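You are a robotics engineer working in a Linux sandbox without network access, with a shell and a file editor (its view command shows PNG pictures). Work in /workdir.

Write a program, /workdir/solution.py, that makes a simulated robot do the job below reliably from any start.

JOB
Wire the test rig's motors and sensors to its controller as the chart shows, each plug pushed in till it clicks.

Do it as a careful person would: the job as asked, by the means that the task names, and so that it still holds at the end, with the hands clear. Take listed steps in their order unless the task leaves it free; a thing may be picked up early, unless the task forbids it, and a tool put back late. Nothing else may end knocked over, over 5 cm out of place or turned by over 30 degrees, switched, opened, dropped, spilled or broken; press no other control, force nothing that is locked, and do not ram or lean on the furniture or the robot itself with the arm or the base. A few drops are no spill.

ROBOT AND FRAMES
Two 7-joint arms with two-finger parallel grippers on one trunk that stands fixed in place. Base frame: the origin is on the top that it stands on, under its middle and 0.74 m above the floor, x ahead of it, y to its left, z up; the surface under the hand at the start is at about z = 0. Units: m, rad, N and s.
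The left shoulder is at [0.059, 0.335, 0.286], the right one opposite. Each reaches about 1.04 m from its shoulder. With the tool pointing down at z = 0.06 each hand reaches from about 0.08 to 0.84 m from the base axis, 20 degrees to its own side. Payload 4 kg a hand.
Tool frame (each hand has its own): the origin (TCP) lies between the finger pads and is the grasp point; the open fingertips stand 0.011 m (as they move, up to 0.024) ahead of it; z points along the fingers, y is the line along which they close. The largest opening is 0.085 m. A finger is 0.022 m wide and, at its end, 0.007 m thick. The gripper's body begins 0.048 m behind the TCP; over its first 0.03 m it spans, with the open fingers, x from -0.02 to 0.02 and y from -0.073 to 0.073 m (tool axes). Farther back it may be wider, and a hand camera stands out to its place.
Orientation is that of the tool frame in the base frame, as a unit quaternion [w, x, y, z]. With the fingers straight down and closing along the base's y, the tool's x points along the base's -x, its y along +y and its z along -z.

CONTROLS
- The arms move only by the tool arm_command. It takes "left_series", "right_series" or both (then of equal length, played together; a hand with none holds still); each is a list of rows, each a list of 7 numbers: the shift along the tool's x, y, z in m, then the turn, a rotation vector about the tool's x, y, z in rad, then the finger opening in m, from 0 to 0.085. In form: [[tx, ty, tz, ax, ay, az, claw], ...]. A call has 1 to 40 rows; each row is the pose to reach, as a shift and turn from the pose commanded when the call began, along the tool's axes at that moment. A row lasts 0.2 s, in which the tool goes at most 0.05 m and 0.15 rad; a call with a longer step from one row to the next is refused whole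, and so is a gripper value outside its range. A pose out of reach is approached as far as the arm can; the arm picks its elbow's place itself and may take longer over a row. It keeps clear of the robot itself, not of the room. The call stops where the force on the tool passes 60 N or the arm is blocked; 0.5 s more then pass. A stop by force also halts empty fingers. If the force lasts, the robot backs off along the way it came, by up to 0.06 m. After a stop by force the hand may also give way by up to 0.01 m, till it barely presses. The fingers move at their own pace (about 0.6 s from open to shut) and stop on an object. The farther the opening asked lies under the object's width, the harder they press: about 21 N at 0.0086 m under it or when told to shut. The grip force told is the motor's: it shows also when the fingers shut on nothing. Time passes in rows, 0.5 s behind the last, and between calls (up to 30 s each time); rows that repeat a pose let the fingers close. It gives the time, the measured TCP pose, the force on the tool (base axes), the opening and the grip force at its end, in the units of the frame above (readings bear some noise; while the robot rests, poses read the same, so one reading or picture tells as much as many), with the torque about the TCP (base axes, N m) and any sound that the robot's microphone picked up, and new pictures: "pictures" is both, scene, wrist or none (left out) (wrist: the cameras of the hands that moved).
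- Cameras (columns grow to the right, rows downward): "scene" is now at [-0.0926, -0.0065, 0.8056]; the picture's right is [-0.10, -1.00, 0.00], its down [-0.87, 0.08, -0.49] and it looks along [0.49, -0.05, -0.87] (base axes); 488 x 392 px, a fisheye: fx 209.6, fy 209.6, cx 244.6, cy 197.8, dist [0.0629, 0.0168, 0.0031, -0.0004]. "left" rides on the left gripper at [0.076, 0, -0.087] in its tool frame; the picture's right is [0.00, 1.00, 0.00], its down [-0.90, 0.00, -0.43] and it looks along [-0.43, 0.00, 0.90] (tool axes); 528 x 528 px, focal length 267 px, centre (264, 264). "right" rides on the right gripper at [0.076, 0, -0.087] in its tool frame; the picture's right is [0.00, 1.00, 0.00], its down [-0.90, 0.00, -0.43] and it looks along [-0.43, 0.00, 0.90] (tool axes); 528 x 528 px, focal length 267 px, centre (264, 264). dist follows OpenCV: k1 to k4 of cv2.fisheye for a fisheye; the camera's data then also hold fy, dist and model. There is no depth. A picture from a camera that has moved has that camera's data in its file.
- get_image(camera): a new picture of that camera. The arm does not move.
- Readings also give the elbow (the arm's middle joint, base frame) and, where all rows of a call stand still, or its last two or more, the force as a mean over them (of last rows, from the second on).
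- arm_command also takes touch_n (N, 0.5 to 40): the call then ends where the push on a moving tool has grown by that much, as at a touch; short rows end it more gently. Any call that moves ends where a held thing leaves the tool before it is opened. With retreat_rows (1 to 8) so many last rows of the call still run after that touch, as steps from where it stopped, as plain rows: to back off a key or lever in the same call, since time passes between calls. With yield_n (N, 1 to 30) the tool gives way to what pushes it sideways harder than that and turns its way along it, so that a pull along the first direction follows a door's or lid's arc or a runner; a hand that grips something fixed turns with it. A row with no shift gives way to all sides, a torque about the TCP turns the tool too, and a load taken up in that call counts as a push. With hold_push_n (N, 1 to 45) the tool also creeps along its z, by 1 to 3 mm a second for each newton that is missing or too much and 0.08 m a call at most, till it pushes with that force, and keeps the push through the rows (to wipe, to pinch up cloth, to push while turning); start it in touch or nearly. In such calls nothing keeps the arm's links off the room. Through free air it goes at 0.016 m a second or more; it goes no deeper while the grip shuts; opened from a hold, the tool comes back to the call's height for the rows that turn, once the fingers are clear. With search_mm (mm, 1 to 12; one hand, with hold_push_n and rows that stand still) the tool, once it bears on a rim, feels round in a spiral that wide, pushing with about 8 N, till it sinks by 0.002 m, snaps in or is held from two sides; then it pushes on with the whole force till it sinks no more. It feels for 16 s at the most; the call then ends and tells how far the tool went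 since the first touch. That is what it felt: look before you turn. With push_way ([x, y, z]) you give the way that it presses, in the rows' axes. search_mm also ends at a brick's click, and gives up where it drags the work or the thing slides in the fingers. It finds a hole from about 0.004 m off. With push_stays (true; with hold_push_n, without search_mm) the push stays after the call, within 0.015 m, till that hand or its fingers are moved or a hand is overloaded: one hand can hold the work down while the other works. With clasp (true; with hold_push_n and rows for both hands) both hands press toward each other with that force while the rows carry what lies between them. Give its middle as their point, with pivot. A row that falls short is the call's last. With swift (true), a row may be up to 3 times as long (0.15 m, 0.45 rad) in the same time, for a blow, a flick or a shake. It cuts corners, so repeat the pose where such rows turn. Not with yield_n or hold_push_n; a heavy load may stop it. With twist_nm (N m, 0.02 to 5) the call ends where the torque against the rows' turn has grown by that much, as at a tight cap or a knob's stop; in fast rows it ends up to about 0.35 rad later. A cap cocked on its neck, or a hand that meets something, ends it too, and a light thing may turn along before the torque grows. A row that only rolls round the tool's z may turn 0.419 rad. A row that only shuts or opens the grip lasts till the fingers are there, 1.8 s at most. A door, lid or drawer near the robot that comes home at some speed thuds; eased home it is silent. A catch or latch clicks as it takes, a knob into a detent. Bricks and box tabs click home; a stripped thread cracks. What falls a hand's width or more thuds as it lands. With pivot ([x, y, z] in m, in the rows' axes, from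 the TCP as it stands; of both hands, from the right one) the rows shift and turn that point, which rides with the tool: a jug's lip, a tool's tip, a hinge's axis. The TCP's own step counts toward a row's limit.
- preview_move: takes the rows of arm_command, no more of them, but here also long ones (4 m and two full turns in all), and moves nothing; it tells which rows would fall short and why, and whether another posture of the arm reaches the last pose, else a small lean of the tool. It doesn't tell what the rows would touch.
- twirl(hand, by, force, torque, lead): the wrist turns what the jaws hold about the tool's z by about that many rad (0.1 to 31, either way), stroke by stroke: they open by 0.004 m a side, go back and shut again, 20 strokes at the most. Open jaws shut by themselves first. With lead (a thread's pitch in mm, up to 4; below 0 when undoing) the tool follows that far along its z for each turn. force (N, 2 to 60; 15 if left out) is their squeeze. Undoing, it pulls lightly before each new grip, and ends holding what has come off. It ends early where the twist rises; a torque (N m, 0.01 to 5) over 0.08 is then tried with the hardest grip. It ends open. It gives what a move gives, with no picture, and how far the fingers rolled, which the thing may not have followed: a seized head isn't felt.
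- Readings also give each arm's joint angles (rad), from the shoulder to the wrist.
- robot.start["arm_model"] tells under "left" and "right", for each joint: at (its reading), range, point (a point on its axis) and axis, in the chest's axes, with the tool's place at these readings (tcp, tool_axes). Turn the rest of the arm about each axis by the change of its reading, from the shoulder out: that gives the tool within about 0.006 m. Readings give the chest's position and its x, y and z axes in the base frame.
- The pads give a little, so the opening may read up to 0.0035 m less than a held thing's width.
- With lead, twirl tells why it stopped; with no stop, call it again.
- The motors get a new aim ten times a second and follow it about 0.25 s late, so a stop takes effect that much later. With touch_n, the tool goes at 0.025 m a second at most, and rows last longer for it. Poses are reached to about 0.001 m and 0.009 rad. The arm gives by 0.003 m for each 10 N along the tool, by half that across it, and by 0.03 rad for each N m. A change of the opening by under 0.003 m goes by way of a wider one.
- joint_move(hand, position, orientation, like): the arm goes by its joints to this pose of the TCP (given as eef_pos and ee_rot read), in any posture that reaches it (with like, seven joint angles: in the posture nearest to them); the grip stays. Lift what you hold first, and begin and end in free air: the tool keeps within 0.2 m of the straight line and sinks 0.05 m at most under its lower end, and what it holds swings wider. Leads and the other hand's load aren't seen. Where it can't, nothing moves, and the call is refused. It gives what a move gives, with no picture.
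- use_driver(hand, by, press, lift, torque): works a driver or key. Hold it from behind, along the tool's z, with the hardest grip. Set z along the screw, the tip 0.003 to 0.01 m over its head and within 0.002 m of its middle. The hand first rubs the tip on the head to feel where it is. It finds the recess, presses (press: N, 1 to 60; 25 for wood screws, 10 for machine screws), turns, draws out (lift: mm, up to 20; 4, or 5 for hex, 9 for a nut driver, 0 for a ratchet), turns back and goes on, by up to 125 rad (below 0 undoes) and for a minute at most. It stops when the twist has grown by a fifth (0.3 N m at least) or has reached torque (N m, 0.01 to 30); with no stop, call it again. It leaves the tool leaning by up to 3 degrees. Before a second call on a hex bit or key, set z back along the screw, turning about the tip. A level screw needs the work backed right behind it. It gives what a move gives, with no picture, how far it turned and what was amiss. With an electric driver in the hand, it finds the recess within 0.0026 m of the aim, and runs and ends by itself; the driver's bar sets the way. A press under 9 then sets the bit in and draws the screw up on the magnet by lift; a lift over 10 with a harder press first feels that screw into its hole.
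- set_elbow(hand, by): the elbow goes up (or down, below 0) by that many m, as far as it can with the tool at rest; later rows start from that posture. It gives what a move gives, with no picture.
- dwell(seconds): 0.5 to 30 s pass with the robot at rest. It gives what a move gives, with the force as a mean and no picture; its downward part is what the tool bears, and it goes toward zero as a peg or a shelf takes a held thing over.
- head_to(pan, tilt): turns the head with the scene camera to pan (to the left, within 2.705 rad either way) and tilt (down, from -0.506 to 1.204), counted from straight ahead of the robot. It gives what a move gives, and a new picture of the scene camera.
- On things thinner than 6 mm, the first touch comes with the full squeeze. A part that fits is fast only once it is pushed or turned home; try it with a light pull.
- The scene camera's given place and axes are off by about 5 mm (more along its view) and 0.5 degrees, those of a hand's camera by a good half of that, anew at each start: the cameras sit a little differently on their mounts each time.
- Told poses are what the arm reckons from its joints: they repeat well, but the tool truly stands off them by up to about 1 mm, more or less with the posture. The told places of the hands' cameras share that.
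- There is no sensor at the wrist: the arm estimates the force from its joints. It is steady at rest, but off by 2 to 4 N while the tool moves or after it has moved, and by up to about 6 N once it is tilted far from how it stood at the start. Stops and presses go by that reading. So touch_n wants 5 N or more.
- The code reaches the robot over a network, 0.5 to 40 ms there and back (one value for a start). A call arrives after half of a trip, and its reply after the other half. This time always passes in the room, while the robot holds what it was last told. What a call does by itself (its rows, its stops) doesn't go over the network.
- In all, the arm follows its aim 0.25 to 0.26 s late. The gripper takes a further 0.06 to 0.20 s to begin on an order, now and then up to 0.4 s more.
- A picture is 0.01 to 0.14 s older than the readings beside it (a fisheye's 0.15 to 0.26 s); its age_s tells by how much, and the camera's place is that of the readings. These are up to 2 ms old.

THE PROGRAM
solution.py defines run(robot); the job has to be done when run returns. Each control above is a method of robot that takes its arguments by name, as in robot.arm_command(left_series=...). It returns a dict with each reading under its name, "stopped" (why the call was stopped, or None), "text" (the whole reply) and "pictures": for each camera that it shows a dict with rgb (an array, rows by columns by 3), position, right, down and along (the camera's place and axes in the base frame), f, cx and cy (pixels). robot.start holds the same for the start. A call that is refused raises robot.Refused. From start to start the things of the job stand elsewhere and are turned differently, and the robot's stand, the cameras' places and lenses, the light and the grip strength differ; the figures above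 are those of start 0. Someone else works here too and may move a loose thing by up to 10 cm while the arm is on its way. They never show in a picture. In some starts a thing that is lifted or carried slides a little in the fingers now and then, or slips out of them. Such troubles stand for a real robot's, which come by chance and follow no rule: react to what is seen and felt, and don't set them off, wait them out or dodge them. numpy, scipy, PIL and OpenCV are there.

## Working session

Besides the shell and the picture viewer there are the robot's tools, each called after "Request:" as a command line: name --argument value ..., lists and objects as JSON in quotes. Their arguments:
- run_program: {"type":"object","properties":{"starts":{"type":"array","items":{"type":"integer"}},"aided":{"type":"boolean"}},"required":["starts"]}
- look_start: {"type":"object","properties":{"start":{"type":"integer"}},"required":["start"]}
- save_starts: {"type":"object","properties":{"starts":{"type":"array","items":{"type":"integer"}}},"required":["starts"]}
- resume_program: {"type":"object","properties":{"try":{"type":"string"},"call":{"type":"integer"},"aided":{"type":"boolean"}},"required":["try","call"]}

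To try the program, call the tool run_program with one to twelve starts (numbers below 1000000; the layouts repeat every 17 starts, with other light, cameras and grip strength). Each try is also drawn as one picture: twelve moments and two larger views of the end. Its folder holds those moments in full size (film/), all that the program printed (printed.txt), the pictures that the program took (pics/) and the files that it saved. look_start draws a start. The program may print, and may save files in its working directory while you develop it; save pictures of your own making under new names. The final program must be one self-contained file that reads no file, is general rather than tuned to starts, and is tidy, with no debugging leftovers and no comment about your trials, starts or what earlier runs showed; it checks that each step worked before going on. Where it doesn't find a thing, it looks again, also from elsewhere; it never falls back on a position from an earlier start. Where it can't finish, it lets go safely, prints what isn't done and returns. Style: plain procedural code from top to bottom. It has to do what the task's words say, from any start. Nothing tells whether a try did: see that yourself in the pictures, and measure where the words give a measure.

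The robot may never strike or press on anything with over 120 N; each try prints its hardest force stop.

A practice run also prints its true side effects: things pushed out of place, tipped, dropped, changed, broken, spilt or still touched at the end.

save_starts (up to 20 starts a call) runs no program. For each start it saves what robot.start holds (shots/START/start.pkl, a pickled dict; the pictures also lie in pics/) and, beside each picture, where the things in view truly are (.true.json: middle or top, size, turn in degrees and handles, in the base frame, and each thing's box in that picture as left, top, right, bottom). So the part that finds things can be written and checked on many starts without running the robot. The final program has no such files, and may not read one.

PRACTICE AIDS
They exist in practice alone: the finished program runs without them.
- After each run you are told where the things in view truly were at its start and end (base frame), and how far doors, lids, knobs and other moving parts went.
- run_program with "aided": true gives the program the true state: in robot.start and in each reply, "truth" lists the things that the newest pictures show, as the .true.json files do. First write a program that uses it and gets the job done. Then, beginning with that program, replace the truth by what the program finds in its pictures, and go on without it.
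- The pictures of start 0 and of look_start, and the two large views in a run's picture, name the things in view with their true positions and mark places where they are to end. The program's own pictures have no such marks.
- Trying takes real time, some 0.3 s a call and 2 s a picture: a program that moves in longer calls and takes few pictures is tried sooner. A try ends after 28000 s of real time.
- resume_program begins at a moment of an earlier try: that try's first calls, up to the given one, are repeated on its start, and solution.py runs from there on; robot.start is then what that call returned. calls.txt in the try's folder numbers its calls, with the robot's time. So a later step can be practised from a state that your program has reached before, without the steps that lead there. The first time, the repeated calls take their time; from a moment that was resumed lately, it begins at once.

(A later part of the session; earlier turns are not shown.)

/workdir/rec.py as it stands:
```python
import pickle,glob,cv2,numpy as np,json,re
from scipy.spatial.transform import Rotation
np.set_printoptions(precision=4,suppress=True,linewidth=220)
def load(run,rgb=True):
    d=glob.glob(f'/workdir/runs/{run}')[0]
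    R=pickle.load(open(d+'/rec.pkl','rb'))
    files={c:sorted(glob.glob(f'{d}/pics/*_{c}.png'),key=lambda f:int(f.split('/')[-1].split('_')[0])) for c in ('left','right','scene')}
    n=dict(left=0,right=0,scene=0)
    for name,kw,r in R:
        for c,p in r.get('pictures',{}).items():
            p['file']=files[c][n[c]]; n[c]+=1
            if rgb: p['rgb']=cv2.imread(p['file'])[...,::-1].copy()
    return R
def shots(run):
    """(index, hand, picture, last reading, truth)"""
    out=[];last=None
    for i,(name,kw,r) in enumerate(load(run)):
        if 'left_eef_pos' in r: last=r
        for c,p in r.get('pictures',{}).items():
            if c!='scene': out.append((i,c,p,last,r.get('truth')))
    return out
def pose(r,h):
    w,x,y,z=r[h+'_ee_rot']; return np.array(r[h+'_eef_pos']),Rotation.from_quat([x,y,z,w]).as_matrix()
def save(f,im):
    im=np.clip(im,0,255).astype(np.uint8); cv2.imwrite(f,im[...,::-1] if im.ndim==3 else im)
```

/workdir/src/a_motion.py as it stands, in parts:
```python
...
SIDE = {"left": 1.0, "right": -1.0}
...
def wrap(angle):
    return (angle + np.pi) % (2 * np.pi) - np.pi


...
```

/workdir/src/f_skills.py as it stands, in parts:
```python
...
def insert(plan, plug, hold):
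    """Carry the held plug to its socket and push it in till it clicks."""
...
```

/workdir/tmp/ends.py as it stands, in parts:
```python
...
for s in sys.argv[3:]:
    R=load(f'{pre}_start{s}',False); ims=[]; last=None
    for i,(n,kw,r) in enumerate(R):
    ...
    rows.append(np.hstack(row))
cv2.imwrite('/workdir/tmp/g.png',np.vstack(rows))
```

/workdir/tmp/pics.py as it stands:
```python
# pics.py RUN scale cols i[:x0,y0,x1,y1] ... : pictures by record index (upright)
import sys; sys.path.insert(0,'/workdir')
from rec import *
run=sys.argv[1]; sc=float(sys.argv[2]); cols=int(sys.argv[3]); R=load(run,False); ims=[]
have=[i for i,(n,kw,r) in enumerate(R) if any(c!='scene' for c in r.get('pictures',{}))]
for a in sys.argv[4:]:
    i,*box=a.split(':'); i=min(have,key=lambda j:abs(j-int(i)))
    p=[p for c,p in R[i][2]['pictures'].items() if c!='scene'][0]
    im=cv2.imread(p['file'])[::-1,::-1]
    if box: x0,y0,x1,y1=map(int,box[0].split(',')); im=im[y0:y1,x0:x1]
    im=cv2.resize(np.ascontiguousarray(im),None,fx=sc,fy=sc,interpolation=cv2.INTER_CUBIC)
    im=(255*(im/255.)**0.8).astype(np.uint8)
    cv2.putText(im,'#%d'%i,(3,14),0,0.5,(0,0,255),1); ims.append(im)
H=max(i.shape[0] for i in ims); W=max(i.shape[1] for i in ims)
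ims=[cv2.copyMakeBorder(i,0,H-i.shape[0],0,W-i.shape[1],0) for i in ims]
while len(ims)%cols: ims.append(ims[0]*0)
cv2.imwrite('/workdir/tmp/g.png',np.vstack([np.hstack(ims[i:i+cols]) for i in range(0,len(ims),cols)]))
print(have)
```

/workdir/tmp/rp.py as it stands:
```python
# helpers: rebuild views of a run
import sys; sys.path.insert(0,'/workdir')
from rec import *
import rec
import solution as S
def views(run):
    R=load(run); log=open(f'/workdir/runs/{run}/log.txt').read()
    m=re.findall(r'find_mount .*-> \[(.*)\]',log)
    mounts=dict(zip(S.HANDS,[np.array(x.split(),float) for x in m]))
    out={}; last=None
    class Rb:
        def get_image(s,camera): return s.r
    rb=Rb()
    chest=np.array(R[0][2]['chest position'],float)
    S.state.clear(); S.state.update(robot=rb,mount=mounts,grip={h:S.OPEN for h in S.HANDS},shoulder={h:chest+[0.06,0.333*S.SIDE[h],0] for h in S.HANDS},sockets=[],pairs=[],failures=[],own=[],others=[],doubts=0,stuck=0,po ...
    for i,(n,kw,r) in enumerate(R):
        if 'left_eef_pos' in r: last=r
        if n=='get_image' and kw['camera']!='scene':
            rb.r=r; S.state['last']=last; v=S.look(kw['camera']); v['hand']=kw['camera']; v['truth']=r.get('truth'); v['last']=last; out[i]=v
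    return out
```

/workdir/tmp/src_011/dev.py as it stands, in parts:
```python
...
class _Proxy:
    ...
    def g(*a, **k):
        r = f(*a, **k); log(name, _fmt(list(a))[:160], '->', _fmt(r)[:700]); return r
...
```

View /workdir/tmp/g1.png

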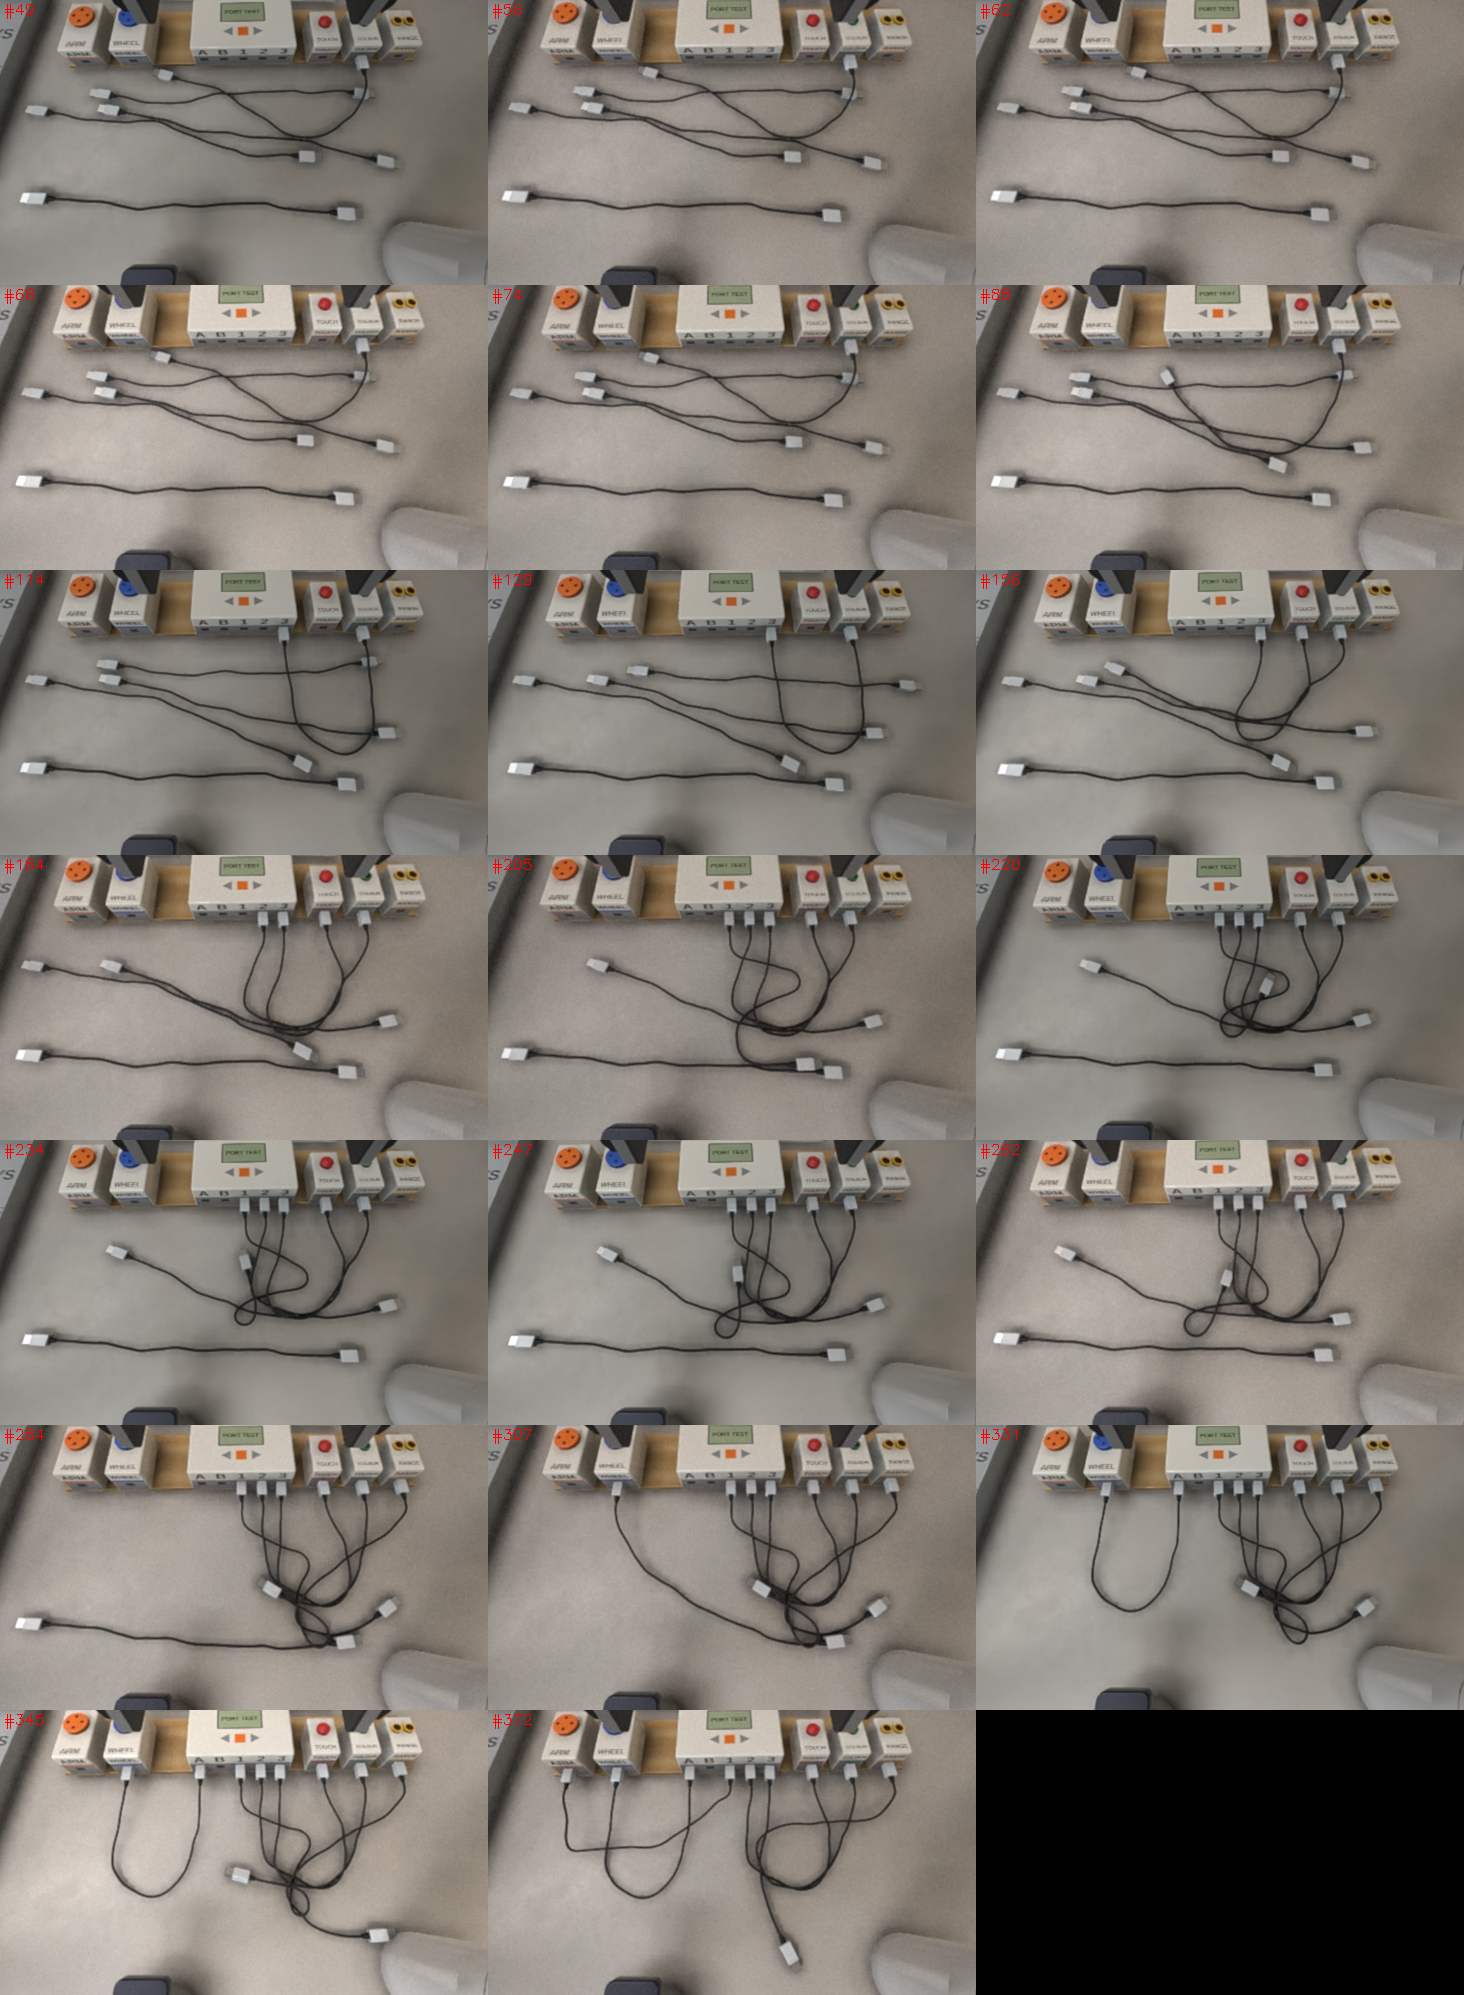

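```bash
cd /workdir && for s in 6 8 13 15; do echo "== $s"; python3 tmp/lg.py 012_start$s | grep -v -E '^#[0-9]+ insert [^|]*T( \| tot [^|]*)?( \| cl \.[0-9]+)? \| p[-.0-9]+T \| ok$' | cut -c1-260; done; python3 - <<'E'
from rec import *
import glob
for d in sorted(glob.glob('runs/01[12]_start*')):
    R=load(d.split('/')[-1],False)
    jm=[(kw['hand'][0],r.get(kw['hand']+'_joint angles','X')) for n,kw,r in R if n=='joint_move']
    q=np.array([r[h+'_joint angles'] for n,kw,r in R[12:] if 'left_eef_pos' in r for h in ('left','right')]).reshape(-1,2,7)
    print(d[5:],np.round(R[0][2]['left_joint angles'][:3],1),np.round(R[0][2]['right_joint angles'][:3],1),[(h,x if x=='X' else np.round(x[:3],1).tolist()) for h,x in jm],'q1',np.round(q[:,:,0].min(0),1),np.round(q[:,:,0].max(0),1))
E
```

```text
== 6
REFUSED joint_move it found no way there; nothing moved
#78 insert left [.332 -.199] -1.10 p .08 r .1 s -.132 c 1.38 T | s4.4 | p.65T | ok
#126 insert left [.27 -.228] -1.40 p .08 r . s -.263 c 2.57 T | cl .366 | fit -3.2 -.12 3.5 | unfit hold
#194 insert right [.202 .282] 1.65 p .08 r . s .188 c 3.3 T | draw .7 .3 [.356 .34 .251] | p-.305T | ok
#220 shift left [.303 -.053] -.83 by:boot p .08 r . s .068 c 1.08 T [.273] -.61 | tot [1.42 16.9 21.0] 1.22 | cl none
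#226 shift left [.228 .006 .002] -.77 by:cable p . r . s .068 c 1.08 T [.278 .012] -1.11 | tot [-.79 16.8 20.8] 1.05 | gap 0.0032 tips -0.0002
#262 insert right [.16 .081] 1.86 p .08 r . s .268 c 3.5 T | draw .7 .3 [.332 .339 .251] | p-.6T | ok
#291 insert left [.244 -.012] -1.78 p .08 r . s .035 c .304 T | tot [1.15] 1.15 | cl .4
#299 shift left [.244 -.025] -1.07 by:boot p .08 r . s .035 c .72 T [.184 .005] -1.59 | tot [-.073] .87 | cl .152 | gap 0.0024 tips 0.0056 | carry stopped [.23 .009 .032] .002 [4.5 -.9 -1.]
#313 insert left [.257 -.026] -.88 p .08 r . s .035 c .277 T | tot [-.128] .75 | cl .53 | gap 0.0156 tips 0.0048 | fit 3.8 -.06 3.4 | carry stopped [.25 -.019 .059] .016 [.5 -.3 -.1] | FAIL
#331 shift left [.26 -.03] -.95 p .08 r . s .035 c .84 T [.29 .09] -.34 | tot [-1.80] .77 | cl .4 | carry stopped [.281 .074 .06] .015 [3.3 -3.4 0.]
#346 shift left [.231 .061 .002] -.69 by:cable p . r . s .035 c 1. T [.298 .094] -.68 | tot [1.] 1. | gap 0.0032 tips 0.0008 | *pop* | carry stopped [.224 .069 .028] .003 [-.7 .6 -1.40] | empty .068 T .001 .
#370 insert left [.366 .044] .151 p .08 r -.1 s .068 c .101 T | tot [1.28 11.5] 1.28 | tot [.499 12.] 1.02 | gap 0.0156 tips 0.0052 | carry stopped [.359 .046 .032] .015 [1.90 -1.20 .1] | FAIL
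#387 insert left [.257 .023] -.8 p .08 r . s .035 c .4 T | tot [-1.60 15.0] 1.32 | tot [3.9 9.1] .95 | cl .4 | p.63T | ok
#411 shift left [.269 .024 .002] -.016 by:cable p . r . s .068 c 1.21 T [.316 .113] -1.03 | tot [3.7] 1.32 | gap 0.0028 tips 0.0008 | carry stopped [.244 .043 .045] .003 [2.60 -4. 0.]
#425 shift left [.358 .015] -.045 by:boot p .08 r . s .068 c 1.03 T [.313 .12] .51 | tot [1.24] 1.30 | cl .339 | gap 0.0072 tips 0.0006 | carry stopped [.288 .089 .058] .007 [2.70 -5.5 -1.10]
#442 insert left [.329 .075] .363 p .08 r . s .068 c .125 T | tot [1.48] 1.48 | cl .205 | fit 3.4 .14 2.34 | fit -2.60 -.1 3.3 | p2.25T | ok
== 8
#45 insert right [.323 .192] 1.63 p .08 r -.1 s .189 c .54 T | gap 0.0156 tips 0.0051 | gap 0.0156 | p.105T | ok
#69 insert left [.345 -.225] -1.27 p .3 r .42 s .069 c 1.35 T | tot [3.5 21.9 21.9] 1.81 | gap 0.0161 tips 0.0100 | gap 0.0156 | rim 14.6 | s10.0 | *left the tool* | p-2.59F | s-6.4 | p-4.2F | s-7.4 | p-3.5F | FAIL
#95 insert left [.348 -.003] .211 p .08 r . s .069 c . T | tot [2.78 10.0 17.4] 1.75 | mouth [4.0 -.062] | rim 13.1 | s4.8 | p.001T | ok
#117 insert left [.311 -.321] -1.54 p .08 r . s -.197 c 1.58 T | draw .7 .15 [.354 -.344 .251] | s4.0 | p3.0F | s-.282 | ok
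#144 insert left [.32 .025] .76 p .18 r -.22 s -.063 c .477 T | tot [1.54 10.6 11.4] .82 | cl .4
#155 shift left [.321 .026] .73 by:boot p .08 r . s -.063 c 1.15 T [.306 -.034] .55 | tot [-1.48 10.6 11.5] .79 | cl .348 | gap 0.0000 tips 0.0056
#167 insert left [.32 .039] .8 p .42 r . s -.063 c 1.06 T | tot [.63 9.2 9.9] .79 | cl .304 | s2.80 | p-.1F | s-1.30 | ok
#190 insert left [.249 -.318] -1.48 p .08 r . s -.132 c 3.0 T | draw .7 .3 [.341 -.334 .251] | rim 12.8 | s4.6 | p3.5F | s.7 | ok
#220 insert right [.237 -.035] 1.48 p .08 r . s -.029 c .134 T | tot [3.7 20.9 21.3] 3.1 | cl .196 | fit -.8 -.1 3.1 | p-.456T | ok
#243 insert right [.241 .228] 1.53 p .08 r . s .268 c 3.3 T | draw .7 .3 [.322 .27 .251] | p-.04T | ok
#269 insert left [.215 -.085] -1.72 p .08 r . s .037 c .214 T | tot [1.23 20.9 21.0] .87 | cl .4 | fit -.4 -.24 2.79 | rim 11.7 | s2.45 | p1.15T | ok
#294 insert left [.206 -.317] -1.31 p .08 r . s -.263 c 3.4 T | draw .7 .3 [.289 -.364 .251] | s4.2 | p3.4F | s-.95 | ok
== 13
#29 insert left [.349 -.227] -1.51 p .08 r .22 s -.199 c .92 T | gap 0.0160 tips 0.0055 | gap 0.0156 | s4.3 | p2.39F | s1.60 | ok
#167 insert right [.214 .178] 1.50 p .08 r . s .186 c 3.7 T | draw .7 .3 [.305 .372 .251] | p.268T | ok
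#194 shift left [.211 .052] -2.04 p .08 r . s .067 c .386 F [.166 .052] -2.47 | 2/3 | tot [12.5 13.3 18.] 12.0 | cl .161
#212 shift right [.303 .323 .002] 1.43 by:cable p . r . s .067 c 1.42 F [.183 .346] 2.50 | 2/3 | tot [12.3 12.5 18.] 6.3 | no reach shift left [.123 .391] yaw:-3.1 sure:.88} .42 .33 left hand w..(row 1: the arm would meet the robot's body; short | gap 0.0028 t
#227 shift left [.178 .026] -2.57 p .08 r . s .067 c .51 F [.133 .026] -2.80 | tot [12.8 18. 18.] 12.0 | cl .17 | gap 0.0132 tips 0.0054 | turn_over [left, [.133 .026] yaw:-2.80}] -> T
#242 insert left [.128 .023] -2.73 p .08 r . s .067 c .152 T | tot [12.6 18. 18.] 12.0 | gap 0.0132 tips 0.0048 | unfit hold | turn_over [left, [.158 -.022] yaw:-1.99}] -> T
#261 insert left [.159 -.023] -2.07 p .08 r . s .067 c .018 T | tot [9.7 18.1 18.6] 12.0 | gap 0.0132 tips 0.0048 | fit 1.80 .08 2.74 | unfit hold | turn_over [left, [.099 .022] yaw:-2.99}] -> F
#276 insert left [.107 .022] -2.92 p .08 r . s .067 c .125 T | tot [10.7 19.8 20.6] 12.0 | gap 0.0132 tips 0.0043 | fit 1.20 -.08 3.5 | unfit hold | turn_over [left, [.092 .067] yaw:2.78}] -> F | *out of reach*(row 16: joint 6, 7 at its end (1 is at the should
#311 shift left [.095 .064] 3.1 p . r . s .067 c .489 T [.11 .018] -2.49 | 2/3 | 2/3 | 2/3 | 2/3 | tot [9.4 13.4] 12.0 | no reach insert left [.095 .064] yaw:3.1 sure:.88} .08 . left hand wou..(row 5: joint 6, 7 at its end (1 is at the shoulde | no reach inser
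#329 insert left [.106 .017] -2.58 p .08 r . s .067 c .045 T | tot [9.9 18. 19.3] 12.0 | gap 0.0132 tips 0.0048 | unfit hold | turn_over [left, [.166 -.043] yaw:-1.54}] -> T
#345 insert left [.166 -.044] -1.87 p .08 r . s .067 c . T | tot [9.6 18.0 21.0] 12.0 | gap 0.0132 tips 0.0046 | fit 1.20 .12 2.78 | unfit hold | turn_over [left, [.106 .016] yaw:-3.1}] -> F
#363 insert left [.113 .015] -2.95 p .08 r . s .067 c .143 T | tot [10.5 20.3 21.0] 12.0 | cl .179 | gap 0.0132 tips 0.0047 | fit 2.40 -.08 3.4 | unfit hold | turn_over [left, [.173 -.045] yaw:-1.65}] -> T
#379 insert left [.17 -.047] -1.90 p .08 r . s .067 c . T | tot [9.8 19.4 21.0] 12.0 | gap 0.0132 tips 0.0053 | fit .2 .18 2.77 | unfit hold | turn_over [left, [.11 -.002] yaw:-2.92}] -> T
#423 insert left [.319 .062] -1. p .08 r .1 s .034 c 2.12 T | 1/2 | cl .152 | p.019T | ok
#449 insert right [.178 .396] 1.90 p .18 r .1 s .266 c .136 T | 0/1 | tot [.88] .88 | p1.92F | s1.72 | ok
== 15
REFUSED joint_move it found no way there; nothing moved | REFUSED joint_move it found no way there; nothing moved
#30 insert right [.326 .274] 1.75 p .08 r . s .18 c .87 T | 11/10 | 11/10 | cl .241 | s3.2 | p2.72F | s2.21 | p-1.27T | ok
#58 insert left [.34 -.097] -1.36 p .08 r .22 s .061 c .123 T | tot [2.29 8.2 21.9] 1.02 | gap 0.0156 tips 0.0047 | gap 0.0156 | p-.56T | ok
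#84 insert left [.302 -.077] -1.66 p .08 r . s -.205 c 1.62 T | 9/8 | cl .241 | draw .7 . [.32 -.213 .251] | p-.103T | ok
#111 shift right [.344 .155] .7 by:boot p .08 r . s -.071 c .99 T [.298 .17] 1.04 | tot [1.72 6.7 14.0] .94 | gap 0.0019 tips 0.0076
#123 insert right [.342 .158] .68 p .3 r -.22 s -.071 c .414 T | tot [-1.04 6.9 14.0] .77 | cl .295
#133 shift right [.291 .115 .002] .68 by:cable p . r . s -.071 c 1.11 T [.298 .172] 1.13 | 8/7 | tot [-1.26 6.6 14.4] .85 | cl .335 | gap 0.0032 tips 0.0004 | carry stopped [.285 .106 .029] .003 [3.2 .4 .9]
#148 insert left [.339 .157] .68 p .08 r -.22 s -.071 c .99 T | tot [-1.01 7.1 14.5] .87 | cl .277
#161 shift right [.231 .062 .002] 1.05 by:cable p . r . s -.071 c 1.81 T [.31 .067] 1.25 | tot [-1.37 6.6 14.8] .75 | cl .446 | gap 0.0032 tips 0.0001
#200 insert left [.31 -.271] -1.53 p .08 r . s -.14 c 2.60 T | draw .7 .3 [.351 -.2 .251] | p1.08T | ok
#227 insert right [.231 .083] 1.74 p .08 r . s -.038 c .161 T | tot [2.73 13.5 21.1] 2.08 | cl 1.17
#232 shift right [.23 .084] 1.74 by:boot p .08 r . s -.038 c .96 T [.289 .189] 1.28 | tot [.207 14.4 21.2] 2.27 | cl .4 | gap 0.0079 tips 0.0040
#268 insert left [.221 -.27] -1.84 p .08 r . s -.27 c 3.1 T | cl .236 | draw .7 .3 [.316 -.2 .251] | p.165T | ok
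#314 insert right [.198 .151] 1.37 p .42 r . s .261 c 4.2 T | 3/2 | cl 1.19
#320 shift right [.197 .152] 1.37 by:boot p .08 r . s .261 c 4.5 T [.167 .182] 1.60 | cl 1.07
#326 shift right [.19 .11 .002] 1.37 by:cable p . r . s .261 c 4.8 T [.168 .181] 1.62 | gap 0.0029 tips 0.0011
#340 insert right [.167 .181] 1.68 p .42 r . s .261 c 4.2 T | draw .7 .3 [.31 .435 .251] | p-.69T | ok
011_start0 [-0.3  0.4 -1.1] [-0.5  0.5 -1.1] [('l', 'X'), ('l', 'X'), ('l', [0.0, 0.2, -0.8]), ('r', 'X'), ('r', [-0.4, 0.4, -1.1])] q1 [-0.9 -0.8] [1.1 0.9]
011_start1 [-0.   0.4 -0.6] [-0.3  0.5 -0.9] [('l', [-0.2, 0.3, -0.7]), ('r', 'X'), ('r', 'X'), ('r', 'X'), ('r', [-0.3, 0.5, -0.9])] q1 [-0.3 -0.8] [1.  1.1]
011_start10 [0.8 0.6 0.1] [0.5 0.4 1. ] [('l', [-0.2, 0.3, -0.7]), ('r', [-0.2, 0.3, -0.7])] q1 [-0.8 -0.5] [1.2 0.8]
011_start11 [ 0.3  0.2 -0.4] [-0.6  0.6 -1.2] [('l', 'X'), ('l', [-0.0, 0.2, -0.4]), ('r', 'X'), ('r', 'X'), ('r', [0.0, 0.2, -0.8])] q1 [-0.5 -0.5] [1.2 0.9]
011_start2 [-0.6  0.5 -1.5] [ 0.1  0.3 -0.9] [('l', [-0.2, 0.3, -0.7]), ('r', 'X'), ('r', 'X'), ('r', [0.0, 0.2, -0.8])] q1 [-0.7 -0.5] [1.  1.1]
011_start4 [0.2 0.2 0.5] [0.8 0.3 0. ] [('l', 'X'), ('l', [2.7, -0.3, 2.3]), ('r', [-0.2, 0.3, -0.7])] q1 [-0.9 -0.5] [2.  1.2]
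011_start7 [ 0.5  0.5 -0.3] [0.6 0.3 1.1] [('l', 'X'), ('l', 'X'), ('l', [0.1, 0.2, -0.7]), ('r', [-0.2, 0.3, -0.7])] q1 [-0.8 -0.8] [1.4 0.8]
011_start9 [-0.1  0.4 -0.8] [-0.2  0.3 -0.8] [('l', 'X'), ('l', [-0.3, 0.3, -0.8]), ('r', [-0.2, 0.3, -0.7])] q1 [-0.4 -0.7] [1.  1.1]
012_start10 [0.8 0.6 0.1] [0.5 0.4 1. ] [('l', [-0.2, 0.3, -0.7]), ('r', [-0.2, 0.3, -0.7])] q1 [-0.9 -1.1] [1.2 0.9]
012_start12 [0.6 0.3 1.1] [0.8 0.3 0. ] [('l', 'X'), ('l', [2.8, -0.3, 2.3]), ('r', [-0.2, 0.3, -0.7])] q1 [ 2.  -0.8] [3.1 1.1]
012_start13 [-0.   0.3 -0.6] [-0.1  0.3 -0.7] [('l', [-0.2, 0.3, -0.7]), ('r', [-0.2, 0.3, -0.6])] q1 [-0.5 -0.5] [1.  1.2]
012_start14 [ 0.2  0.4 -0.6] [-0.5  0.5 -1.1] [('l', [-0.2, 0.3, -0.7]), ('r', 'X'), ('r', 'X'), ('r', [0.0, 0.2, -0.8])] q1 [-0.3 -0.8] [1.1 1. ]
012_start15 [-0.9  0.5 -1.7] [ 0.5  0.2 -0.2] [('l', 'X'), ('l', 'X'), ('l', [0.0, 0.2, -0.8]), ('r', [-0.2, 0.3, -0.6])] q1 [-0.8 -0.6] [0.8 1.3]
012_start16 [-0.6  0.7 -1.3] [-0.5  0.6 -1.2] [('l', [-0.2, 0.3, -0.7]), ('r', [-0.2, 0.3, -0.7])] q1 [-0.7 -0.4] [1.  1.1]
012_start3 [ 2.1 -0.6  1.3] [ 0.4  0.2 -0.3] [('l', [-0.2, 0.3, -0.7]), ('r', [-0.2, 0.3, -0.6])] q1 [-0.5 -0.8] [1.  1.1]
012_start4 [0.2 0.2 0.5] [0.8 0.3 0. ] [('l', [-0.2, 0.3, -0.7]), ('r', [-0.2, 0.3, -0.7])] q1 [-0.8 -0.5] [0.8 1.2]
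012_start5 [-0.9  0.5 -1.4] [ 0.1  0.4 -0.6] [('l', 'X'), ('l', 'X'), ('l', [0.0, 0.2, -0.8]), ('r', 'X'), ('r', [-0.2, 0.3, -0.6])] q1 [-0.5 -0.6] [1.  1.2]
012_start6 [ 0.2  0.1 -0.4] [-0.5  0.5 -1. ] [('l', 'X'), ('l', [-0.0, 0.2, -0.4]), ('r', [-0.2, 0.3, -0.7])] q1 [-0.3 -0.6] [1. 1.]
012_start8 [ 0.1  0.3 -0.5] [ 2.  -0.5  1.2] [('l', [-0.2, 0.3, -0.7]), ('r', [-0.2, 0.3, -0.7])] q1 [-0.8 -0.8] [1.2 0.9]
```

```bash
cd /workdir && cat > tmp/mix.py <<'E'
# mix.py RUN:i RUN:i ... overview pictures nearest before record i
import sys; sys.path.insert(0,'/workdir')
from rec import *
ims=[]; cols=3
for a in sys.argv[1:]:
    run,idx=a.split(':'); pre,s=run.split('_'); R=load(f'{pre}_start{s}',False); have=[]; last=None
    for i,(n,kw,r) in enumerate(R):
        if 'left_eef_pos' in r: last=r
        for c,p in r.get('pictures',{}).items():
            if c!='scene' and i>20 and pose(last,c)[0][2]>0.3 and pose(last,c)[0][0]<0.33: have.append((i,p['file']))
    for k in idx.split(','):
        i,f=[h for h in have if h[0]<=int(k)][-1]
        im=np.ascontiguousarray(cv2.imread(f)[::-1,::-1][195:450,30:498]); cv2.putText(im,'s%s #%d'%(s,i),(3,14),0,0.5,(0,0,255),1); ims.append(im)
while len(ims)%cols: ims.append(ims[0]*0)
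cv2.imwrite('/workdir/tmp/g.png',np.vstack([np.hstack(ims[i:i+cols]) for i in range(0,len(ims),cols)]))
E
python3 tmp/mix.py 012_6:194,220,262,291,346,442 012_13:167,194,423 012_8:117,144,220 012_15:84,111,227 012_4:226,248,270
```

```text
(no output)
```

View /workdir/tmp/g.png

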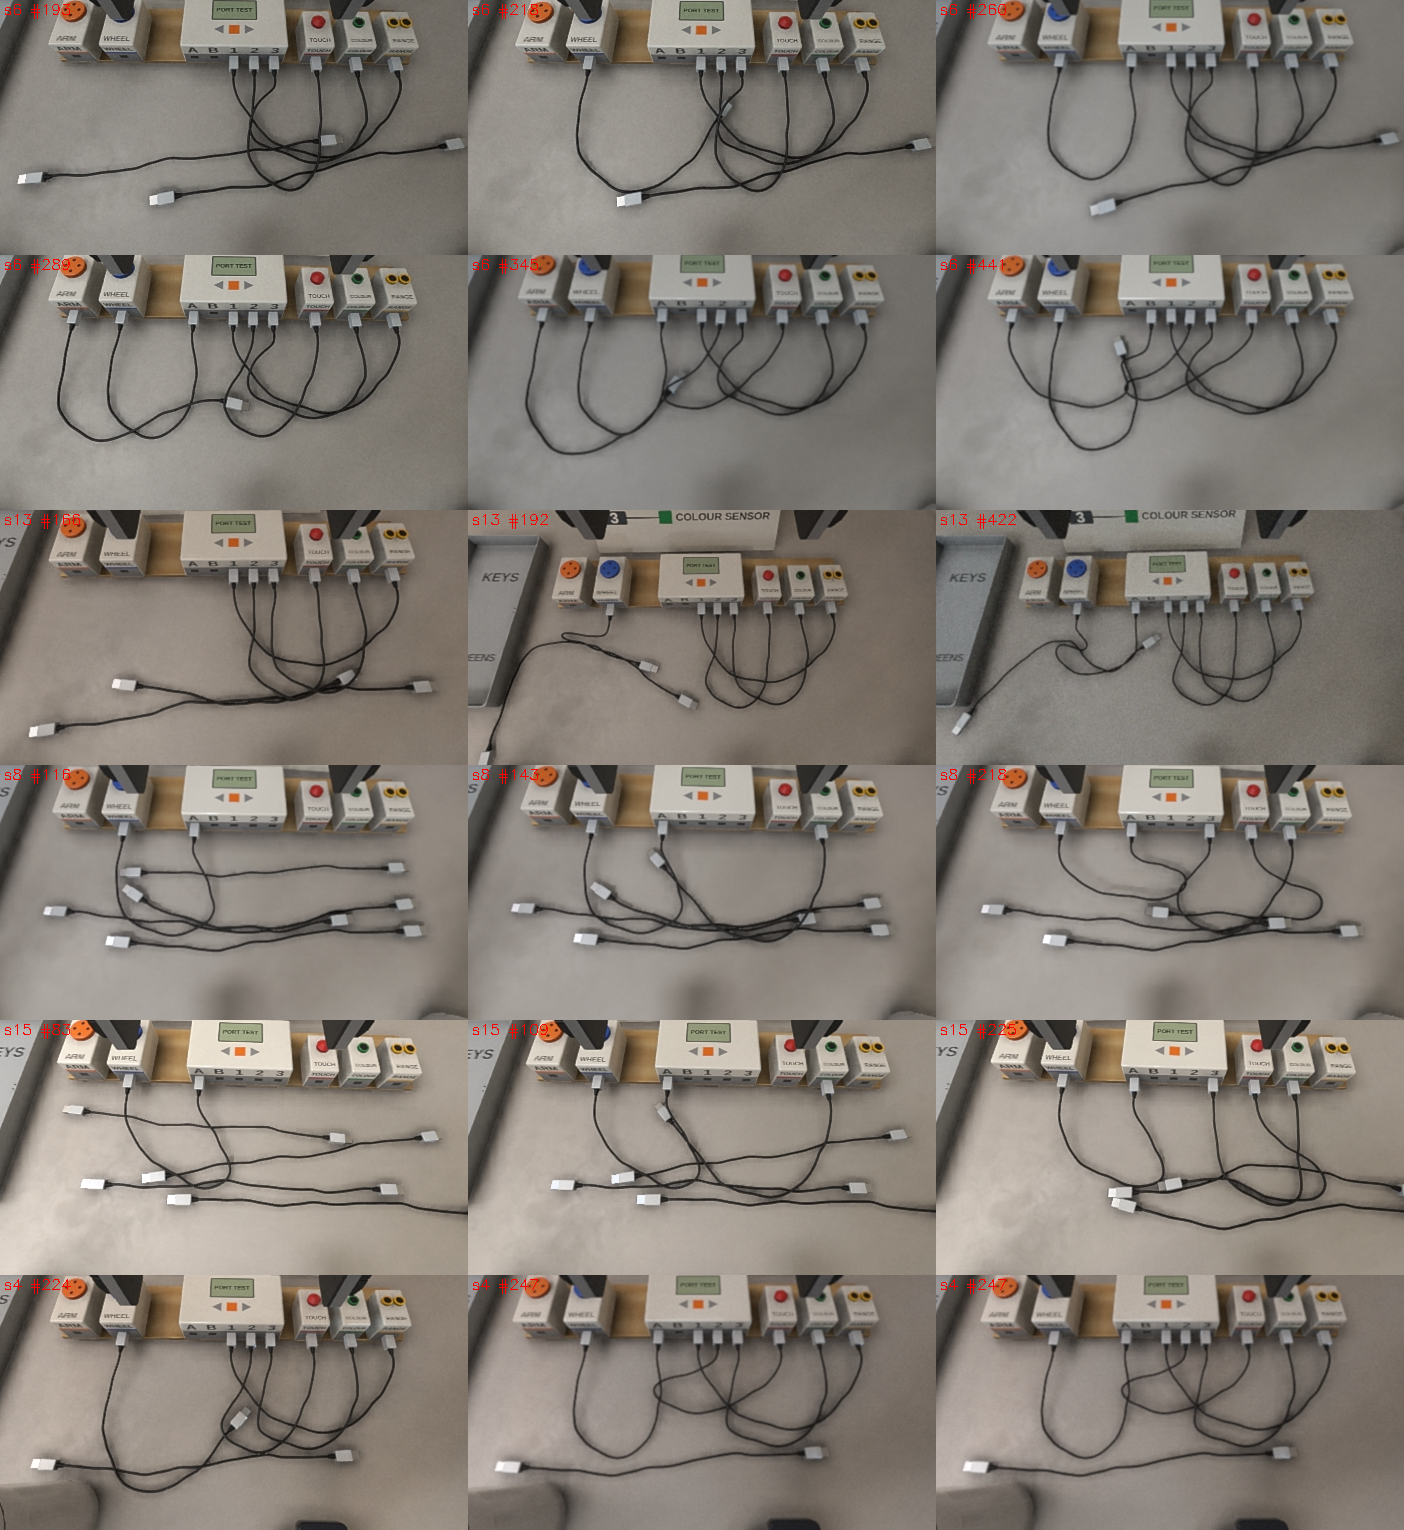

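```bash
cd /workdir && cat > tmp/t12.py <<'E'
from rp import *
import glob
D={h:[] for h in S.HANDS}
for d in sorted(glob.glob('/workdir/runs/01[12]_start*')):
    if d.endswith(('012_start12','011_start4')): continue
    R=load(d.split('/')[-1],False)
    for n,kw,r in R[12:]:
        if 'left_eef_pos' not in r: continue
        for h in S.HANDS:
            p,ax=pose(r,h)
            if p[2]<0.12:
                yaw=np.arctan2(ax[1,1],ax[0,1])-np.pi/2; w=p-S.WRIST*ax[:,2]-np.array([0.06,0.333*S.SIDE[h],0.286])
                yaw=S.wrap(yaw+S.SIDE[h]*1.3)-S.SIDE[h]*1.3
                D[h].append([yaw,np.arctan2(w[1],w[0]),np.linalg.norm(w),*r[h+'_joint angles']])
print([ (j['range']) for j in R[0][2]['arm_model']['left']['joints']] if 'joints' in R[0][2]['arm_model']['left'] else R[0][2]['arm_model']['left'])
for h in S.HANDS:
    A=np.array(D[h]); X=np.c_[np.ones(len(A)),A[:,:3]]; c=np.linalg.lstsq(X,A[:,9],rcond=None)[0]
    print(h,len(A),'q7 fit',c,'res',np.std(X@c-A[:,9]),abs(X@c-A[:,9]).max(),'yaw',A[:,0].min(),A[:,0].max(),'az',A[:,1].min(),A[:,1].max(),'dist',A[:,2].min(),A[:,2].max()); print('  qmin',A[:,3:].min(0),'qmax',A[:,3:].max(0))
E
cd tmp && python3 t12.py | cut -c1-900; cd ..; python3 tmp/pics.py 012_start4 1.5 2 275:0,190,528,480 279:0,190,528,480; tail -22 runs/012_start4/log.txt | cut -c1-100 | head -12
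```

```text
{'at': [0.06004, 0.3283, -0.54402, 1.54409, 0.17296, 1.31685, 2.51851], 'range': [[-3.05433, 3.05433], [-2.19911, 2.19911], [-3.05433, 3.05433], [0.03491, 2.53073], [-3.05433, 3.05433], [-2.04204, 2.04204], [-3.05433, 3.05433]], 'point': [[0.06, 0.33, -0.1283], [0.0603, 0.3354, 0.0], [0.1284, 0.3377, 0.1992], [0.1926, 0.3283, 0.3994], [0.353, 0.2052, 0.3483], [0.4361, 0.1452, 0.3217], [0.4361, 0.1449, 0.1543]], 'axis': [[0.0, 0.0, -1.0], [0.0599, 0.9982, 0.0], [0.3218, -0.0193, 0.9466], [0.5404, 0.8247, -0.1669], [0.7858, -0.5656, -0.2504], [0.5841, 0.8117, -0.0003], [0.0005, -0.0008, -1.0]], 'slides': [False, False, False, False, False, False, False], 'tcp': [0.4362, 0.1448, 0.0122], 'tool_axes': [[-1.0, 0.0007, -0.0005], [0.0007, 1.0, -0.0008], [0.0005, -0.0008, -1.0]]}
left 1585 q7 fit [-1.2694 -0.937   1.3168  2.0559] res 0.1888852504215465 0.666641139913893 yaw -3.4997331451336207 0.7959509434066747 az -1.4862870676693052 -0.14817405420101445 dist 0.25470476635330025 0.7268576753241516
  qmin [-0.311  0.328 -1.644  0.332 -2.815 -1.955 -3.021] qmax [ 1.415  1.611  0.3    2.506 -1.073  0.201  0.883]
right 1284 q7 fit [-1.535   0.8852 -0.9816  1.9279] res 0.15868341844900988 0.5495683455274614 yaw -0.06603337536498421 2.5162245429030525 az -0.1176802522738681 1.4398182582832688 dist 0.2567938924740585 0.7243912907171924
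  qmin [-0.923  0.482 -1.461  0.374 -2.761 -1.497 -2.569] qmax [ 1.339  1.328 -0.038  2.463 -1.583  0.028  1.011]
[0, 3, 6, 7, 10, 12, 14, 16, 19, 22, 25, 27, 31, 42, 45, 49, 54, 64, 68, 74, 79, 91, 95, 101, 106, 115, 119, 124, 129, 138, 142, 149, 154, 165, 169, 176, 181, 192, 196, 202, 209, 224, 228, 233, 238, 247, 250, 255, 260, 271, 273, 275, 277, 279, 281]
#271 t490 NO PLAN
#273 t492 board [1.5596 0.9322] 5.2698
#273 t492 survey 1 of 1
#273 t492 totals [12.] 12.0000
#273 t492 NO PLAN
#275 t494 board [1.5598 0.9324] 5.0525
#275 t494 survey 1 of 1
#275 t494 totals [12.] 12.0000
#275 t494 NO PLAN
#277 t496 board [1.5589 0.9315] 5.9925
#277 t496 survey 1 of 1
#277 t496 totals [12.] 12.0000
```

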